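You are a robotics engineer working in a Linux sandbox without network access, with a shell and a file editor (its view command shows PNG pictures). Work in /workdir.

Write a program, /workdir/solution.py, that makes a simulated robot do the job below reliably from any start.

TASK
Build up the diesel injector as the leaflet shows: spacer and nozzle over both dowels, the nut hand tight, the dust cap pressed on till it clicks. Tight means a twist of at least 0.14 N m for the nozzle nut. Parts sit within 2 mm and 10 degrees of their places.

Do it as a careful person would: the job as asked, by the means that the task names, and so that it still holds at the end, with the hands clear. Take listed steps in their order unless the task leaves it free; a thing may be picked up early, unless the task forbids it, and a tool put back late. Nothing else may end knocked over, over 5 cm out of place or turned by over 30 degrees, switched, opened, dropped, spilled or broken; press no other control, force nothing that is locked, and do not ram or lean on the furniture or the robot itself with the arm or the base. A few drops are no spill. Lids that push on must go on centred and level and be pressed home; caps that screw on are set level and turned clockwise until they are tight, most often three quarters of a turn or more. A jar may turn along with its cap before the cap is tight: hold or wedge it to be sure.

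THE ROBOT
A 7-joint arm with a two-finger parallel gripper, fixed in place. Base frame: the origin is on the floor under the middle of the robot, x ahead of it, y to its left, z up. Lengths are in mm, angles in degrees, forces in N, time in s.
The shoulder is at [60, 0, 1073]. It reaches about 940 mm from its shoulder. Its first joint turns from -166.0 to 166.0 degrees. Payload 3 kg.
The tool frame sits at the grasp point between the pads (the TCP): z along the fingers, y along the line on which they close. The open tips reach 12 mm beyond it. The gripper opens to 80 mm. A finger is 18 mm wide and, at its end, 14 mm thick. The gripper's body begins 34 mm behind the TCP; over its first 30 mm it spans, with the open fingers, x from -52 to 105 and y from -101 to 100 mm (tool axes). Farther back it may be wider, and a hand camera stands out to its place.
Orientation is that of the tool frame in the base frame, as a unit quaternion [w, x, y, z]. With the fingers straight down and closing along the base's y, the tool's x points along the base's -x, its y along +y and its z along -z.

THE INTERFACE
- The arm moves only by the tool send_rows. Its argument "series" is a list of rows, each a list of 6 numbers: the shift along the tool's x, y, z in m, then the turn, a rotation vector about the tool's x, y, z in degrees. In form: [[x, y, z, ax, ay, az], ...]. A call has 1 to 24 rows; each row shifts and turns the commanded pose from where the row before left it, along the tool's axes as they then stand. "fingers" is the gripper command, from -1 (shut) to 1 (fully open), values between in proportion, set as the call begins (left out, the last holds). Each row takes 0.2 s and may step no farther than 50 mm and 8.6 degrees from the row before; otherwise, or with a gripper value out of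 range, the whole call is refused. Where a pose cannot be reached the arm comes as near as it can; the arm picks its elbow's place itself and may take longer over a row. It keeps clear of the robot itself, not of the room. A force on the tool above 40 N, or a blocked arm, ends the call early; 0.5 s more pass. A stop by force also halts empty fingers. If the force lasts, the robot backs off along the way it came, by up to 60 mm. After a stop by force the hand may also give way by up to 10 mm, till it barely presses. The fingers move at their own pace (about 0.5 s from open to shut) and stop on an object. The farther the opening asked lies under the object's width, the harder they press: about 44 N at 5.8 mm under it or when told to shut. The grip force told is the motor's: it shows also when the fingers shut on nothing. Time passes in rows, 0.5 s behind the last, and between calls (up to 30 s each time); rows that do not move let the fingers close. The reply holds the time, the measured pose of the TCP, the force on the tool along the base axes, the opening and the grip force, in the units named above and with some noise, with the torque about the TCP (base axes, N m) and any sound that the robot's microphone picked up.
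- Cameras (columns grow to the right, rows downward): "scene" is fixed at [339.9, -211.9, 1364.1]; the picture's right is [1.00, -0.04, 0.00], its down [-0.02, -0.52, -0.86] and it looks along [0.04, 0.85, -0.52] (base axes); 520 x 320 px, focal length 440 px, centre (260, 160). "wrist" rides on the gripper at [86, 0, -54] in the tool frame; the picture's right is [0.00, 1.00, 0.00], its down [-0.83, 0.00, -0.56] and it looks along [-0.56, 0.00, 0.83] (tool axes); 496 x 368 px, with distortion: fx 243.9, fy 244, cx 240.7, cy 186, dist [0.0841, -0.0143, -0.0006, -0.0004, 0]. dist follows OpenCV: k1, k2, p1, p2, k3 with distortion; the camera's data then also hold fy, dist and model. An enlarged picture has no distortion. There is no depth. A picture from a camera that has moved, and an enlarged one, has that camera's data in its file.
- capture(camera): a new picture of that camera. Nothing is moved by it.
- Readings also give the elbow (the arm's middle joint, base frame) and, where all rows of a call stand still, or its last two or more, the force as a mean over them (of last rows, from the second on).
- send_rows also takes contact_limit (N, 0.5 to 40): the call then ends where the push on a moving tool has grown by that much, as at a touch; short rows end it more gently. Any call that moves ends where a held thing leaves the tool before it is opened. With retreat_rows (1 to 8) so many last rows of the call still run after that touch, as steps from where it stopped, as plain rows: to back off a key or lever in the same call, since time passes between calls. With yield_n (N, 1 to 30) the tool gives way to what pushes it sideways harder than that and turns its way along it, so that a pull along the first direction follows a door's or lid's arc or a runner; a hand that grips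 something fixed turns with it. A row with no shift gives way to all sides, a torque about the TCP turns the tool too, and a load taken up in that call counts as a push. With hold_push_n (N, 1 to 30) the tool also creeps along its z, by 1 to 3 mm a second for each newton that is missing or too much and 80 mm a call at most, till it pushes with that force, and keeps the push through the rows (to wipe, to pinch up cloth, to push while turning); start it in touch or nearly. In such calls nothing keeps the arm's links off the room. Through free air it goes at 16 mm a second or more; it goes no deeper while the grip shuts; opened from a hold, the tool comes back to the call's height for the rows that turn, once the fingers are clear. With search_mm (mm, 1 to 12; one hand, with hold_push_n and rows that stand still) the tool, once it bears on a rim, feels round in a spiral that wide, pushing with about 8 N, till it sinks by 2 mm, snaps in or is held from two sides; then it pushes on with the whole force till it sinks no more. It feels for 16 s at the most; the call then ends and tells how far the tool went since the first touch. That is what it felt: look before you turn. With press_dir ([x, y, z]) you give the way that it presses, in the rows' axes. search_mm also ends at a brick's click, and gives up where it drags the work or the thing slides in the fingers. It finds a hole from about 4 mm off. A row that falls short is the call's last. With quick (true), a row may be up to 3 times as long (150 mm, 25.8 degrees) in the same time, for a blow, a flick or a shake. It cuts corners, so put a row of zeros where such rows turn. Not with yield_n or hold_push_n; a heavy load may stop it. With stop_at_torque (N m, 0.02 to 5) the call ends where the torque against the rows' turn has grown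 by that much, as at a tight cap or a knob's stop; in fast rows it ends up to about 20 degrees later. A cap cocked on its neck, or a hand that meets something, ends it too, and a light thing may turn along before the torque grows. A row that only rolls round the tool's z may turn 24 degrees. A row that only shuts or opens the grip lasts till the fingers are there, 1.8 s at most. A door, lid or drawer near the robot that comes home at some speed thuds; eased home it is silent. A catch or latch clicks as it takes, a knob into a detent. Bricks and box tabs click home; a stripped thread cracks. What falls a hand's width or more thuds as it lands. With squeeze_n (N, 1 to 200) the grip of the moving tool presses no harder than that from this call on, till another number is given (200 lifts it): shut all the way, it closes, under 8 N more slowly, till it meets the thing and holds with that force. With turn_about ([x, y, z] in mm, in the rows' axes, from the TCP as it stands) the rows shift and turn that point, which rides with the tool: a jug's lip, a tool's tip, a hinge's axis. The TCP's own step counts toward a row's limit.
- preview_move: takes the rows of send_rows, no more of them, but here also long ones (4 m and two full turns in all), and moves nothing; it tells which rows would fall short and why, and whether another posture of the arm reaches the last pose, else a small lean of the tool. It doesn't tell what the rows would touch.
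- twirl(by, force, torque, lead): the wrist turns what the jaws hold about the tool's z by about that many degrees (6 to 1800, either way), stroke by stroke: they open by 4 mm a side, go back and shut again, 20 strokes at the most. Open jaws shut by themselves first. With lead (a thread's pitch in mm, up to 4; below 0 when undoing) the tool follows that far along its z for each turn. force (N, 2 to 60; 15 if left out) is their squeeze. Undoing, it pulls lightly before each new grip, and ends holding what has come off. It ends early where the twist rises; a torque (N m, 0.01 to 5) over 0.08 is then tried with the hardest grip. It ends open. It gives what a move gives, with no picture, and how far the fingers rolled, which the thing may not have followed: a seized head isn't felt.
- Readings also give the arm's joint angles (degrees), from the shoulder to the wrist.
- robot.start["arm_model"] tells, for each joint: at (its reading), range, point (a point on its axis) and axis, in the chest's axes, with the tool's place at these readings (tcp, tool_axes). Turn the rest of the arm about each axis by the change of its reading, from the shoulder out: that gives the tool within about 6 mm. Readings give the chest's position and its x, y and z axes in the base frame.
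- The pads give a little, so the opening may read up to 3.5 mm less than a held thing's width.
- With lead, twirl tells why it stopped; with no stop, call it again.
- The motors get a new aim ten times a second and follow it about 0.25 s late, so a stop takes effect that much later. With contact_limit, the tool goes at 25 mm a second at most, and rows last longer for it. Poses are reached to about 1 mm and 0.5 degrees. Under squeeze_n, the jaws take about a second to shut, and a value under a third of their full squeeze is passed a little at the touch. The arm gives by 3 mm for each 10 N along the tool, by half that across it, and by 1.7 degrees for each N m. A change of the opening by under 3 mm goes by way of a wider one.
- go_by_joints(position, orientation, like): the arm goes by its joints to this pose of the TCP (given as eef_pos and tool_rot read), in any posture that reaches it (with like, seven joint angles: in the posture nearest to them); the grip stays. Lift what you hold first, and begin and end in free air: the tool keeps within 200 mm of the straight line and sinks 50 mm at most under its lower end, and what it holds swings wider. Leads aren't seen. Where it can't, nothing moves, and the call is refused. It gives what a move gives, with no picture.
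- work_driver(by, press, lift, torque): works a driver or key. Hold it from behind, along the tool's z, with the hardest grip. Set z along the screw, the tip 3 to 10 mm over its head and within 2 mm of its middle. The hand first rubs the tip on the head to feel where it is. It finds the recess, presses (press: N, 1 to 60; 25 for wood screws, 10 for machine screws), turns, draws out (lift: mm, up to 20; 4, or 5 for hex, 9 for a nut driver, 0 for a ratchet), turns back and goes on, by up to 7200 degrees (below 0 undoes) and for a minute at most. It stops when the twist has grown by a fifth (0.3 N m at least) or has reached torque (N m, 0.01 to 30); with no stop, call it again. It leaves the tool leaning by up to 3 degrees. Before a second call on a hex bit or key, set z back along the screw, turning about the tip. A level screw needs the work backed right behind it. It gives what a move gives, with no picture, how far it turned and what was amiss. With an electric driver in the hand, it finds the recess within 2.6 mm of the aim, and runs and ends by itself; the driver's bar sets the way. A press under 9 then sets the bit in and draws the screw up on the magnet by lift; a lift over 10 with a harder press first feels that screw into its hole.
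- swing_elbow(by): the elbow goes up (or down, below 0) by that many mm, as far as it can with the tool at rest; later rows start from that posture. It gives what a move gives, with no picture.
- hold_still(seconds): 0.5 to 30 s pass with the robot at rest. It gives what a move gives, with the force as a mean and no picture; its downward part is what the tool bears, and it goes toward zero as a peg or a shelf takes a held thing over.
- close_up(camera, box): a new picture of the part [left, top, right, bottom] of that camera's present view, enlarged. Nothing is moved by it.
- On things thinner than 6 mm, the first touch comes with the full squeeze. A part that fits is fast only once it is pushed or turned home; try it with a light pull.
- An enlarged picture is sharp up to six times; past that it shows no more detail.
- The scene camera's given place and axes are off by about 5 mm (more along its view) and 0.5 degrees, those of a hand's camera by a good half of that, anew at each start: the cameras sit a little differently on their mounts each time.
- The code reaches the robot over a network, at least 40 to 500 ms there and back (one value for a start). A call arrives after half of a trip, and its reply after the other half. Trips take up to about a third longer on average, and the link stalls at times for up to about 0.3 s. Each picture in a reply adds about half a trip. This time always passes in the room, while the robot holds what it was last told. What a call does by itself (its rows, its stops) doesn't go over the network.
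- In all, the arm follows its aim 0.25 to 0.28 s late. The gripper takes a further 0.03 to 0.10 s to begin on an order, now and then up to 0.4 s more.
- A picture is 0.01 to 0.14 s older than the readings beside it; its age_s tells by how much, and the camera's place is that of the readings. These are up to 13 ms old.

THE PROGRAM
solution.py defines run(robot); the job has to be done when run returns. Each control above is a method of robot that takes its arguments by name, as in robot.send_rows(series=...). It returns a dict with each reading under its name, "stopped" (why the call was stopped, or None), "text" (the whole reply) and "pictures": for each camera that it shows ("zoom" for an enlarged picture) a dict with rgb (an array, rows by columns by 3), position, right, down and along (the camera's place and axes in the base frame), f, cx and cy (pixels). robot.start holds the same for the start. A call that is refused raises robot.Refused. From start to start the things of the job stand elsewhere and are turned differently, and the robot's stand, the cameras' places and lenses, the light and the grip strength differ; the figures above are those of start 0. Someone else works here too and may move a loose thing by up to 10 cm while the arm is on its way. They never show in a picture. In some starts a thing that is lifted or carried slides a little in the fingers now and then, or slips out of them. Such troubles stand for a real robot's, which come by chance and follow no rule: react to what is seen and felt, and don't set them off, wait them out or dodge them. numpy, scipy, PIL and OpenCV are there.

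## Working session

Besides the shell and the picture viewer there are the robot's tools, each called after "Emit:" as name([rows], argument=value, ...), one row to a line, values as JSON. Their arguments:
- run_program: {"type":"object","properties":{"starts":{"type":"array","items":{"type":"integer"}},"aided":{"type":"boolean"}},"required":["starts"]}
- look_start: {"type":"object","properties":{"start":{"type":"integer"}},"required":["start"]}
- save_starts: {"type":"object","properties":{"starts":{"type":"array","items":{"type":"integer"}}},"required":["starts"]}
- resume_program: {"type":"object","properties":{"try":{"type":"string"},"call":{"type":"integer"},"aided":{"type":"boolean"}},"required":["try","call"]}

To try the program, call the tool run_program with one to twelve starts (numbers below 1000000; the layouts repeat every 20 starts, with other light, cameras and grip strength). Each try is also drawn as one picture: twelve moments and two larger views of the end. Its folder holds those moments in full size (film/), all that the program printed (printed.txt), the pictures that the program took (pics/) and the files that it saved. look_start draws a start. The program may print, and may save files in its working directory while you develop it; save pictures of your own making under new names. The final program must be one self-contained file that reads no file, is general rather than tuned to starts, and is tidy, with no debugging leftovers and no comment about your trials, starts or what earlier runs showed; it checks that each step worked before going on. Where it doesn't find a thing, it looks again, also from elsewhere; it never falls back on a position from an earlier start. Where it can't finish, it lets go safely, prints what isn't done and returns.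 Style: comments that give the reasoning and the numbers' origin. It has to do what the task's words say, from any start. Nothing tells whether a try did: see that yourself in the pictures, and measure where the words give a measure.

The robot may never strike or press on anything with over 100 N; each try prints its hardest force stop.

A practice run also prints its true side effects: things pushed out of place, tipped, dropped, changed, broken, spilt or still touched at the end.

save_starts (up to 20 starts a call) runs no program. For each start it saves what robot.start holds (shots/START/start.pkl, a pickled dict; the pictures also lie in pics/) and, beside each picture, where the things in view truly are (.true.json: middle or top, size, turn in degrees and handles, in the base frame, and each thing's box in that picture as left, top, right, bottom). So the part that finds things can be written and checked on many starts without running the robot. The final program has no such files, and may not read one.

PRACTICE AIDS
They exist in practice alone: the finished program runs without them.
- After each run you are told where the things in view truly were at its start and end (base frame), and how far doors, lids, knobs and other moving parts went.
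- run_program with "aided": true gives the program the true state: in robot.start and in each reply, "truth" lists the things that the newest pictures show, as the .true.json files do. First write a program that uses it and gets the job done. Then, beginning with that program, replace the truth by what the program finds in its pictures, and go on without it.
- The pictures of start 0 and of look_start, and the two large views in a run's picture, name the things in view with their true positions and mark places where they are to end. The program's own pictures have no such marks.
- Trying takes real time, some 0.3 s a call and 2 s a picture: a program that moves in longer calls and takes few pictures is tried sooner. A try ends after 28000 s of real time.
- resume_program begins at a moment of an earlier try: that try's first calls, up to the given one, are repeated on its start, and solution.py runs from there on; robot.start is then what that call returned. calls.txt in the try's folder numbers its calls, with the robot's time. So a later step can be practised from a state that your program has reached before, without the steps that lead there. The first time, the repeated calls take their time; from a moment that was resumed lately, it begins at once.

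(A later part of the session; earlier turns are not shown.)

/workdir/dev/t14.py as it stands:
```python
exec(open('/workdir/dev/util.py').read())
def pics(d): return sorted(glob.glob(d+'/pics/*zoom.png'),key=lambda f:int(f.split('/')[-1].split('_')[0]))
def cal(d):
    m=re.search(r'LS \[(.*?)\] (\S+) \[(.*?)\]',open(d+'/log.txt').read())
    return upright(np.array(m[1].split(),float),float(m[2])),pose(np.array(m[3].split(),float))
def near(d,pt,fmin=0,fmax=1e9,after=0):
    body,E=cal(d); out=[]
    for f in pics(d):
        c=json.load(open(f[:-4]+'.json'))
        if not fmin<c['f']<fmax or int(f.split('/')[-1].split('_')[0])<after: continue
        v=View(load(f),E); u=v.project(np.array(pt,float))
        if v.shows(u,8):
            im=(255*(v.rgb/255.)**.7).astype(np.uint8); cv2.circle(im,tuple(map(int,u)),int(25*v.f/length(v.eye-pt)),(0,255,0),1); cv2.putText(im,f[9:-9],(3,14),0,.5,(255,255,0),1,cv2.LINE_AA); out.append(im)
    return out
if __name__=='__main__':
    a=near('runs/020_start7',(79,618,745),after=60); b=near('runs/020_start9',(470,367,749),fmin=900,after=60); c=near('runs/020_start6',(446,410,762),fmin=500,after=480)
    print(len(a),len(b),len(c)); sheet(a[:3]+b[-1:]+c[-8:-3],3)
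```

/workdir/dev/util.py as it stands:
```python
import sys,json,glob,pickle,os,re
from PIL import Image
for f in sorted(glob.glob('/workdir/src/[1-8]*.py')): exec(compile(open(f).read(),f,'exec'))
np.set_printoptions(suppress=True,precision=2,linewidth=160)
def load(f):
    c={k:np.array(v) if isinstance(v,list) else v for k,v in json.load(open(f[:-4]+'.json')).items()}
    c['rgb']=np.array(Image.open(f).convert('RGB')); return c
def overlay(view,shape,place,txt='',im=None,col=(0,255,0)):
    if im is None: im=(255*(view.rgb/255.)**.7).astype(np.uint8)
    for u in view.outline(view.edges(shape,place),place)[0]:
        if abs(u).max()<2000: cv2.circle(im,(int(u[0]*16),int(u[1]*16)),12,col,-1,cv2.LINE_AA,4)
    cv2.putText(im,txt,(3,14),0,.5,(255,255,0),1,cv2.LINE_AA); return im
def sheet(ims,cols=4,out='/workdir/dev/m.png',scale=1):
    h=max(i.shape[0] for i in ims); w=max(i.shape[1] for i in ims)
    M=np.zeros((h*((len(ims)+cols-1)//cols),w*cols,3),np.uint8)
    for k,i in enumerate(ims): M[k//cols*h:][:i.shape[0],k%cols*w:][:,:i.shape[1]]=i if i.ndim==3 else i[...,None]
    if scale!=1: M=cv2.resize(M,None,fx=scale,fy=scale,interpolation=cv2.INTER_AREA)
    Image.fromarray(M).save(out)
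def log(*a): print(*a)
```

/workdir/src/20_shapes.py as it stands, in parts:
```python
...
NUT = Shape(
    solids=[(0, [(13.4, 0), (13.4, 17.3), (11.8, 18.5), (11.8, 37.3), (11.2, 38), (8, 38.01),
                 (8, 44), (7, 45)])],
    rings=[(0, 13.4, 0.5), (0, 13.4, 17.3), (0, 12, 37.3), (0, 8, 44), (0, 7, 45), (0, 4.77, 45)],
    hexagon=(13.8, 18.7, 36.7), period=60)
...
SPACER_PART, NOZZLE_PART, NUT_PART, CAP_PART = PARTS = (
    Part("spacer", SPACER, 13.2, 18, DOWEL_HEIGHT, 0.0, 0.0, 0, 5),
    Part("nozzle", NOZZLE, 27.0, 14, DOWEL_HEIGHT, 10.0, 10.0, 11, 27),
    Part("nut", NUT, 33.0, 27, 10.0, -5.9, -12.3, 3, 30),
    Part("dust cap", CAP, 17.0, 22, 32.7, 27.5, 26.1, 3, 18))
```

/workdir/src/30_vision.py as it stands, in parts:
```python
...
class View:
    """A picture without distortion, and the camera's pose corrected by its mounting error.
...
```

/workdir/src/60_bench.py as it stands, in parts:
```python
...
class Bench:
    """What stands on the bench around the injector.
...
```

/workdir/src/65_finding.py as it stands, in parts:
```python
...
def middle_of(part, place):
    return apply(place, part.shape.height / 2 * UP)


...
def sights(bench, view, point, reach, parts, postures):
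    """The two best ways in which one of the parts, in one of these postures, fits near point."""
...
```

View /workdir/dev/m.png

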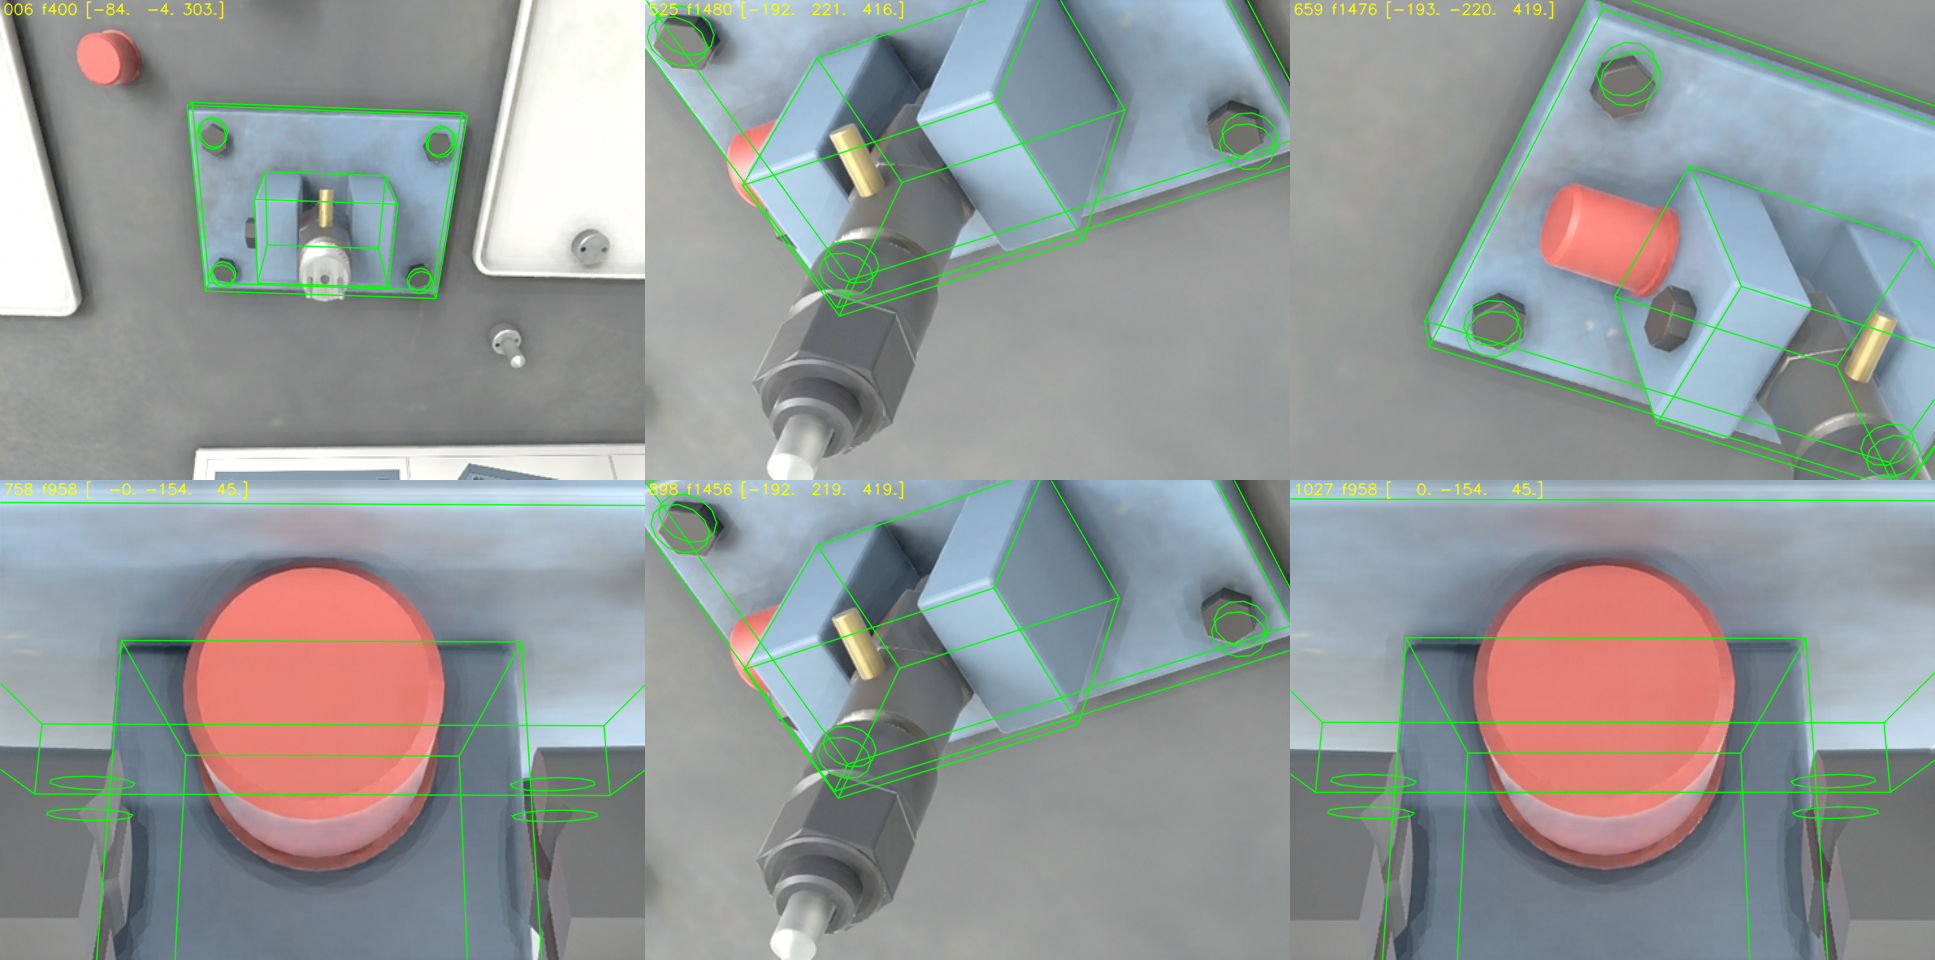

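```bash
cd /workdir && for f in runs/01[5-9]_*/log.txt runs/020_*/log.txt; do grep -v '^  id\|^  off' $f | grep -B1 -A1 'left the tool' | sed -e 's/array//g' -e "s/'//g" | cut -c1-170 | sed "s|^|$(dirname $f | cut -c6-) |"; done | head -90
```

```text
017_start0 grip 23.9 [ 0.18 -0.92 35.1 ]
017_start0   > send_rows 178.1 stopped in row 5: the held thing left the tool; the commanded pose is now the measured one None [0.8, 0.2, 0.0] 0.3
017_start0 survey 184.2 [(nut, 0.69, [366.0, 416.0, 755.0], 94), (dust cap, 0.92, [636.0, 489.0, 754.0], 0)]
017_start0 --
017_start0 choose 13.4 26.0 wrist 41 lean 40
017_start0   > send_rows 275.6 stopped in row 5: the held thing left the tool; the commanded pose is now the measured one None [0.3, 0.0, -0.8] 0.1
017_start0 survey 283.3 [(nut, 0.69, [366.0, 413.0, 754.0], 95), (dust cap, 0.92, [636.0, 489.0, 754.0], 0)]
017_start0 --
017_start0 choose 14.0 27.0 wrist 41 lean 40
017_start0   > send_rows 357.6 stopped in row 5: the held thing left the tool; the commanded pose is now the measured one None [0.2, 0.7, 0.4] 0.0
017_start0 survey 366.2 [(nut, 0.63, [357.0, 413.0, 754.0], 91), (dust cap, 0.92, [637.0, 489.0, 754.0], 0)]
018_start0 choose 22.9 25.5 wrist 41 lean 35 rank 0
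018_start0   > send_rows 193.0 stopped in row 5: the held thing left the tool; the commanded pose is now the measured one None [-0.4, -0.5, 0.3] 0.1
018_start0 survey 197.5 0 [(nut, [400.0, 502.0, 754.0], 90), (dust cap, [636.0, 489.0, 753.0], 0)]
019_start4 grip 17.0 [ 0.36  1.44 13.79] at [560.72 221.33 739.2 ] 93.5 0
019_start4   > send_rows 82.0 stopped in row 6: the held thing left the tool; the commanded pose is now the measured one None [-0.5, -0.6, 0.6] 0.0
019_start4 on injector spacer 0.02 [-0.41 -0.78  0.3 ] 0.5 -33.8
020_start5   > send_rows 761.6 None thud [-0.7, 0.2, -0.4] 19.7
020_start5   > send_rows 762.8 stopped in row 3: the held thing left the tool; the commanded pose is now the measured one thud, thud [-0.2, 0.2, 0.0] 0.2
020_start5 survey 855.9 4 []
020_start6 grip 24.0 [ 1.04 -0.55 32.72] at [361.59 333.67 740.17] 26.9 0
020_start6   > send_rows 371.9 stopped in row 4: the held thing left the tool; the commanded pose is now the measured one None [0.1, -0.5, -0.4] 0.0
020_start6 DROPPED nut [363.9 335.2 911.7]
020_start6 --
020_start6 grip 19.8 [ 1.06  1.21 17.11] at [438.41 319.71 740.69] 0.0 0
020_start6   > send_rows 592.6 stopped in row 9: the held thing left the tool; the commanded pose is now the measured one thud [0.0, 0.7, 0.5] 0.1
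020_start6 DROPPED dust cap [408.3 309.2 868.4]
```

```bash
cd /workdir && grep -v '^  id' runs/020_start5/log.txt | sed -n '/DROPPED dust/,$p' | cut -c1-200; awk '$2>712 && $2<770' runs/020_start5/calls.txt | tr '\n' ';'; head -3 runs/020_start5/log.txt
```

```text
DROPPED dust cap [514.5 -52.5 818. ]
survey 713.1 0 [('dust cap', [582.0, -65.0, 752.0], 91)]
choose 5.0 23.2 wrist 172 lean 47 rank 0
  off 3 [ -1.18   1.35 121.83]
  off 5 [ -0.58   1.35 117.63]
survey 736.6 0 [('dust cap', [582.0, -65.0, 752.0], 91)]
choose 7.4 20.9 wrist -8 lean 20 rank 0
  off 3 [-1.11 -2.9   2.27]
above [(1.35, 'dust cap', array([ 1.21,  2.32, -1.2 ]))]
near 1.39 [0.33 0.17 0.16]
grip 19.8 [-16.43  -1.39   9.98] at [595.84 -65.79 750.92] 3.2 90
choose 15.9 23.7 wrist 126 lean 50 rank 0
  > send_rows 761.6 None thud [-0.7, 0.2, -0.4] 19.7
  > send_rows 762.8 stopped in row 3: the held thing left the tool; the commanded pose is now the measured one thud, thud [-0.2, 0.2, 0.0] 0.2
survey 855.9 4 []
487 712.3 s send_rows;488 713.1 s send_rows;489 713.3 s close_up;490 716.4 s close_up;491 716.7 s close_up;492 717.0 s close_up;493 717.3 s close_up;494 717.6 s close_up;495 718.4 s preview_move;496 719.4 s send_rows;497 722.4 s send_rows;498 725.4 s send_rows;499 726.8 s send_rows;500 727.8 s send_rows;501 728.9 s send_rows;502 729.8 s send_rows;503 732.9 s send_rows;504 735.7 s send_rows;505 736.6 s send_rows;506 736.7 s close_up;507 739.9 s close_up;508 740.8 s preview_move;509 741.8 s send_rows;510 743.5 s send_rows;511 745.0 s send_rows;512 745.9 s send_rows;513 746.7 s send_rows;514 746.8 s close_up;515 750.0 s send_rows;516 750.8 s send_rows;517 750.9 s close_up;518 752.4 s send_rows;519 753.4 s send_rows;520 754.5 s preview_move;521 756.3 s send_rows;522 758.8 s send_rows;523 761.6 s send_rows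;524 762.8 s send_rows;525 764.0 s send_rows;526 765.4 s send_rows;527 769.2 s send_rows;LS [655.2   20.03 846.46] 90.2 [ 0.78 -0.54  0.85] 6 0.5082555481127562
  id [761.  73. 752.] [(1.33, 'nozzle', 0), (1.03, 'spacer', 0)]
  id [681. 125. 752.] [(1.21, 'spacer', 0), (0.63, 'nozzle', 0)]
```

View /workdir/runs/020_start5/film.png

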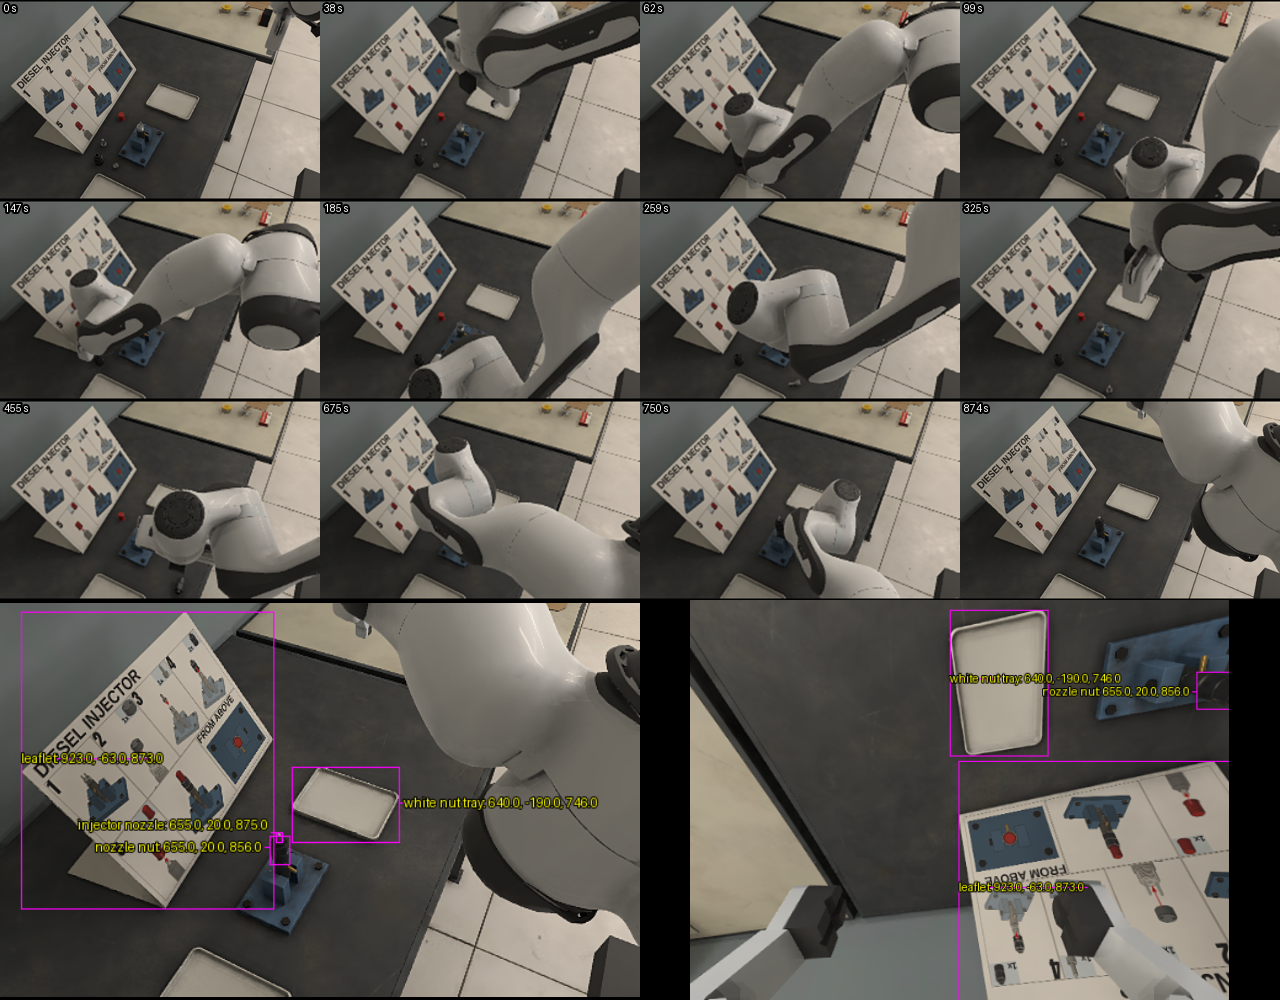

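```bash
cd /workdir && grep -B3 -A1 'above \[\]' runs/020_start5/log.txt | cut -c1-200; cat > dev/t16.py <<'EOF'
exec(open('/workdir/dev/t14.py').read().split("if __name__")[0])
a=near('runs/020_start5',(484,97,754),fmin=300,after=290)
print(len(a)); sheet(a[:8],4)
EOF
python3 dev/t16.py
```

```text
survey 418.9 0 [('nut', [484.0, 97.0, 754.0], 91), ('dust cap', [769.0, -44.0, 754.0], 0)]
choose 14.0 31.5 wrist 87 lean 40 rank 0
  id [484.  97. 754.] [(0.26, 'dust cap', 0), (-0.05, 'nut', 0), (0.66, 'nut', 92), (0.36, 'nut', 180)]
above []
  id [484.  97. 754.] [(0.22, 'dust cap', 0), (-0.05, 'nut', 0), (1.07, 'nut', 91), (0.54, 'dust cap', 95)]
19
```

View /workdir/dev/m.png

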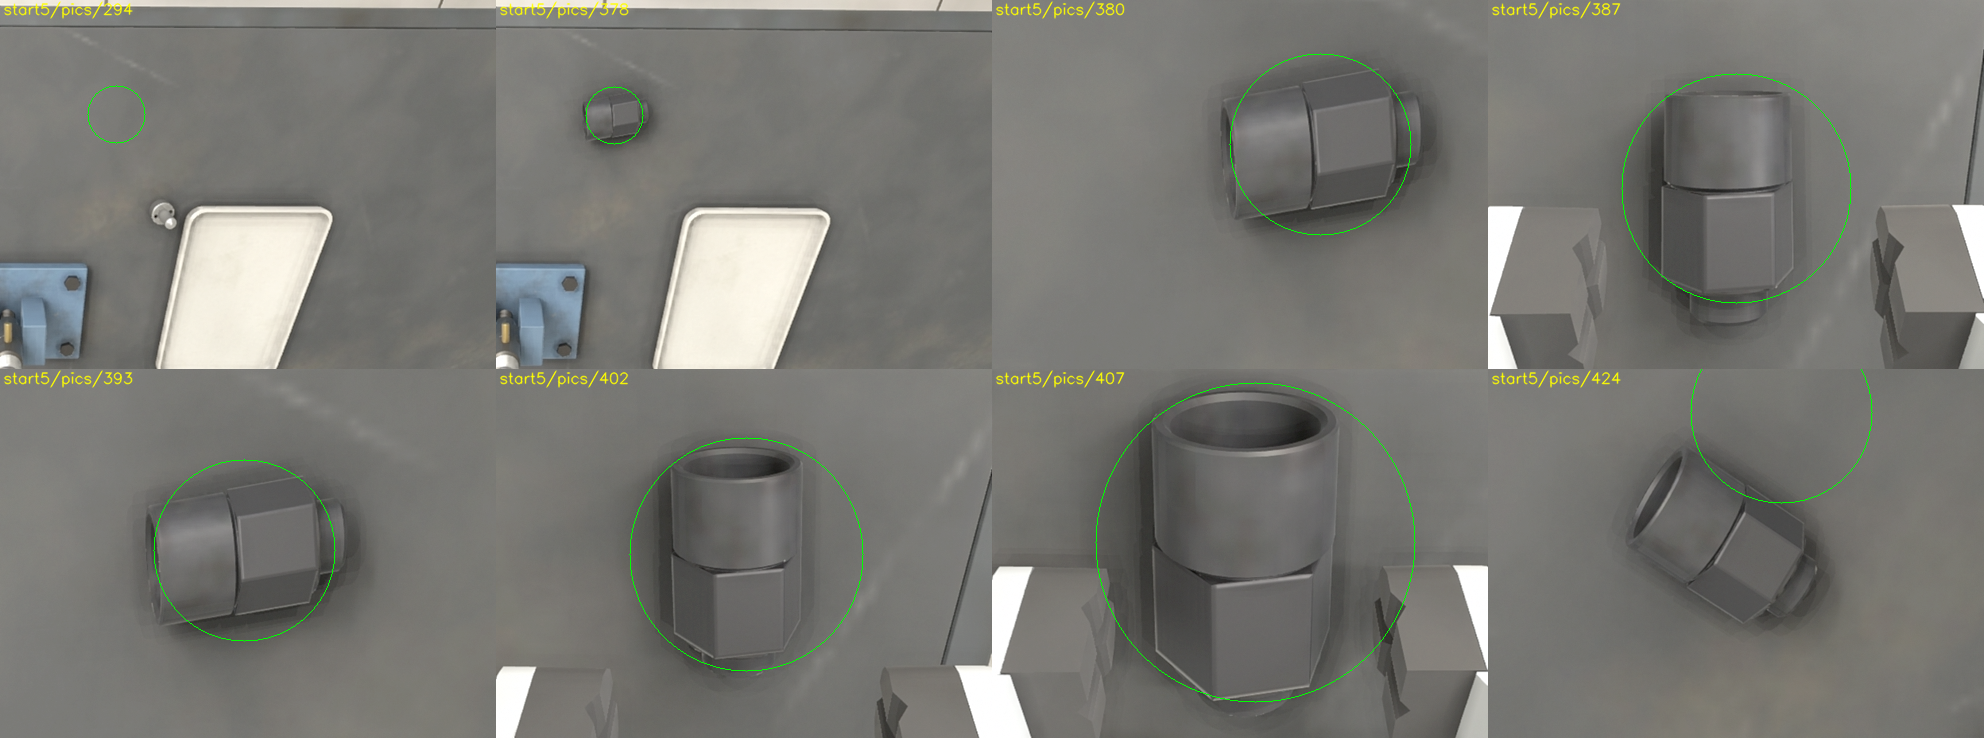

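```bash
cd /workdir && cat > dev/t16.py <<'EOF'
exec(open('/workdir/dev/t14.py').read().split("if __name__")[0])
d='runs/020_start5'; body,E=cal(d); B=Bench(body); ims=[]
for n in 380,387,393,402,407,424,:
    v=View(load(d+'/pics/%d_zoom.png'%n),E); pt=np.array([484,97,754.]) if n<420 else np.array([514,87,754.])
    s=list(sights(B,v,pt,12,[NUT_PART],fallen)); s=max(s,key=lambda s:s.score)
    ims.append(overlay(v,NUT,s.place,'%d %.2f %s'%(n,s.score,middle_of(NUT_PART,s.place))))
sheet(ims,3)
EOF
python3 dev/t16.py
```

```text
(no output)
```

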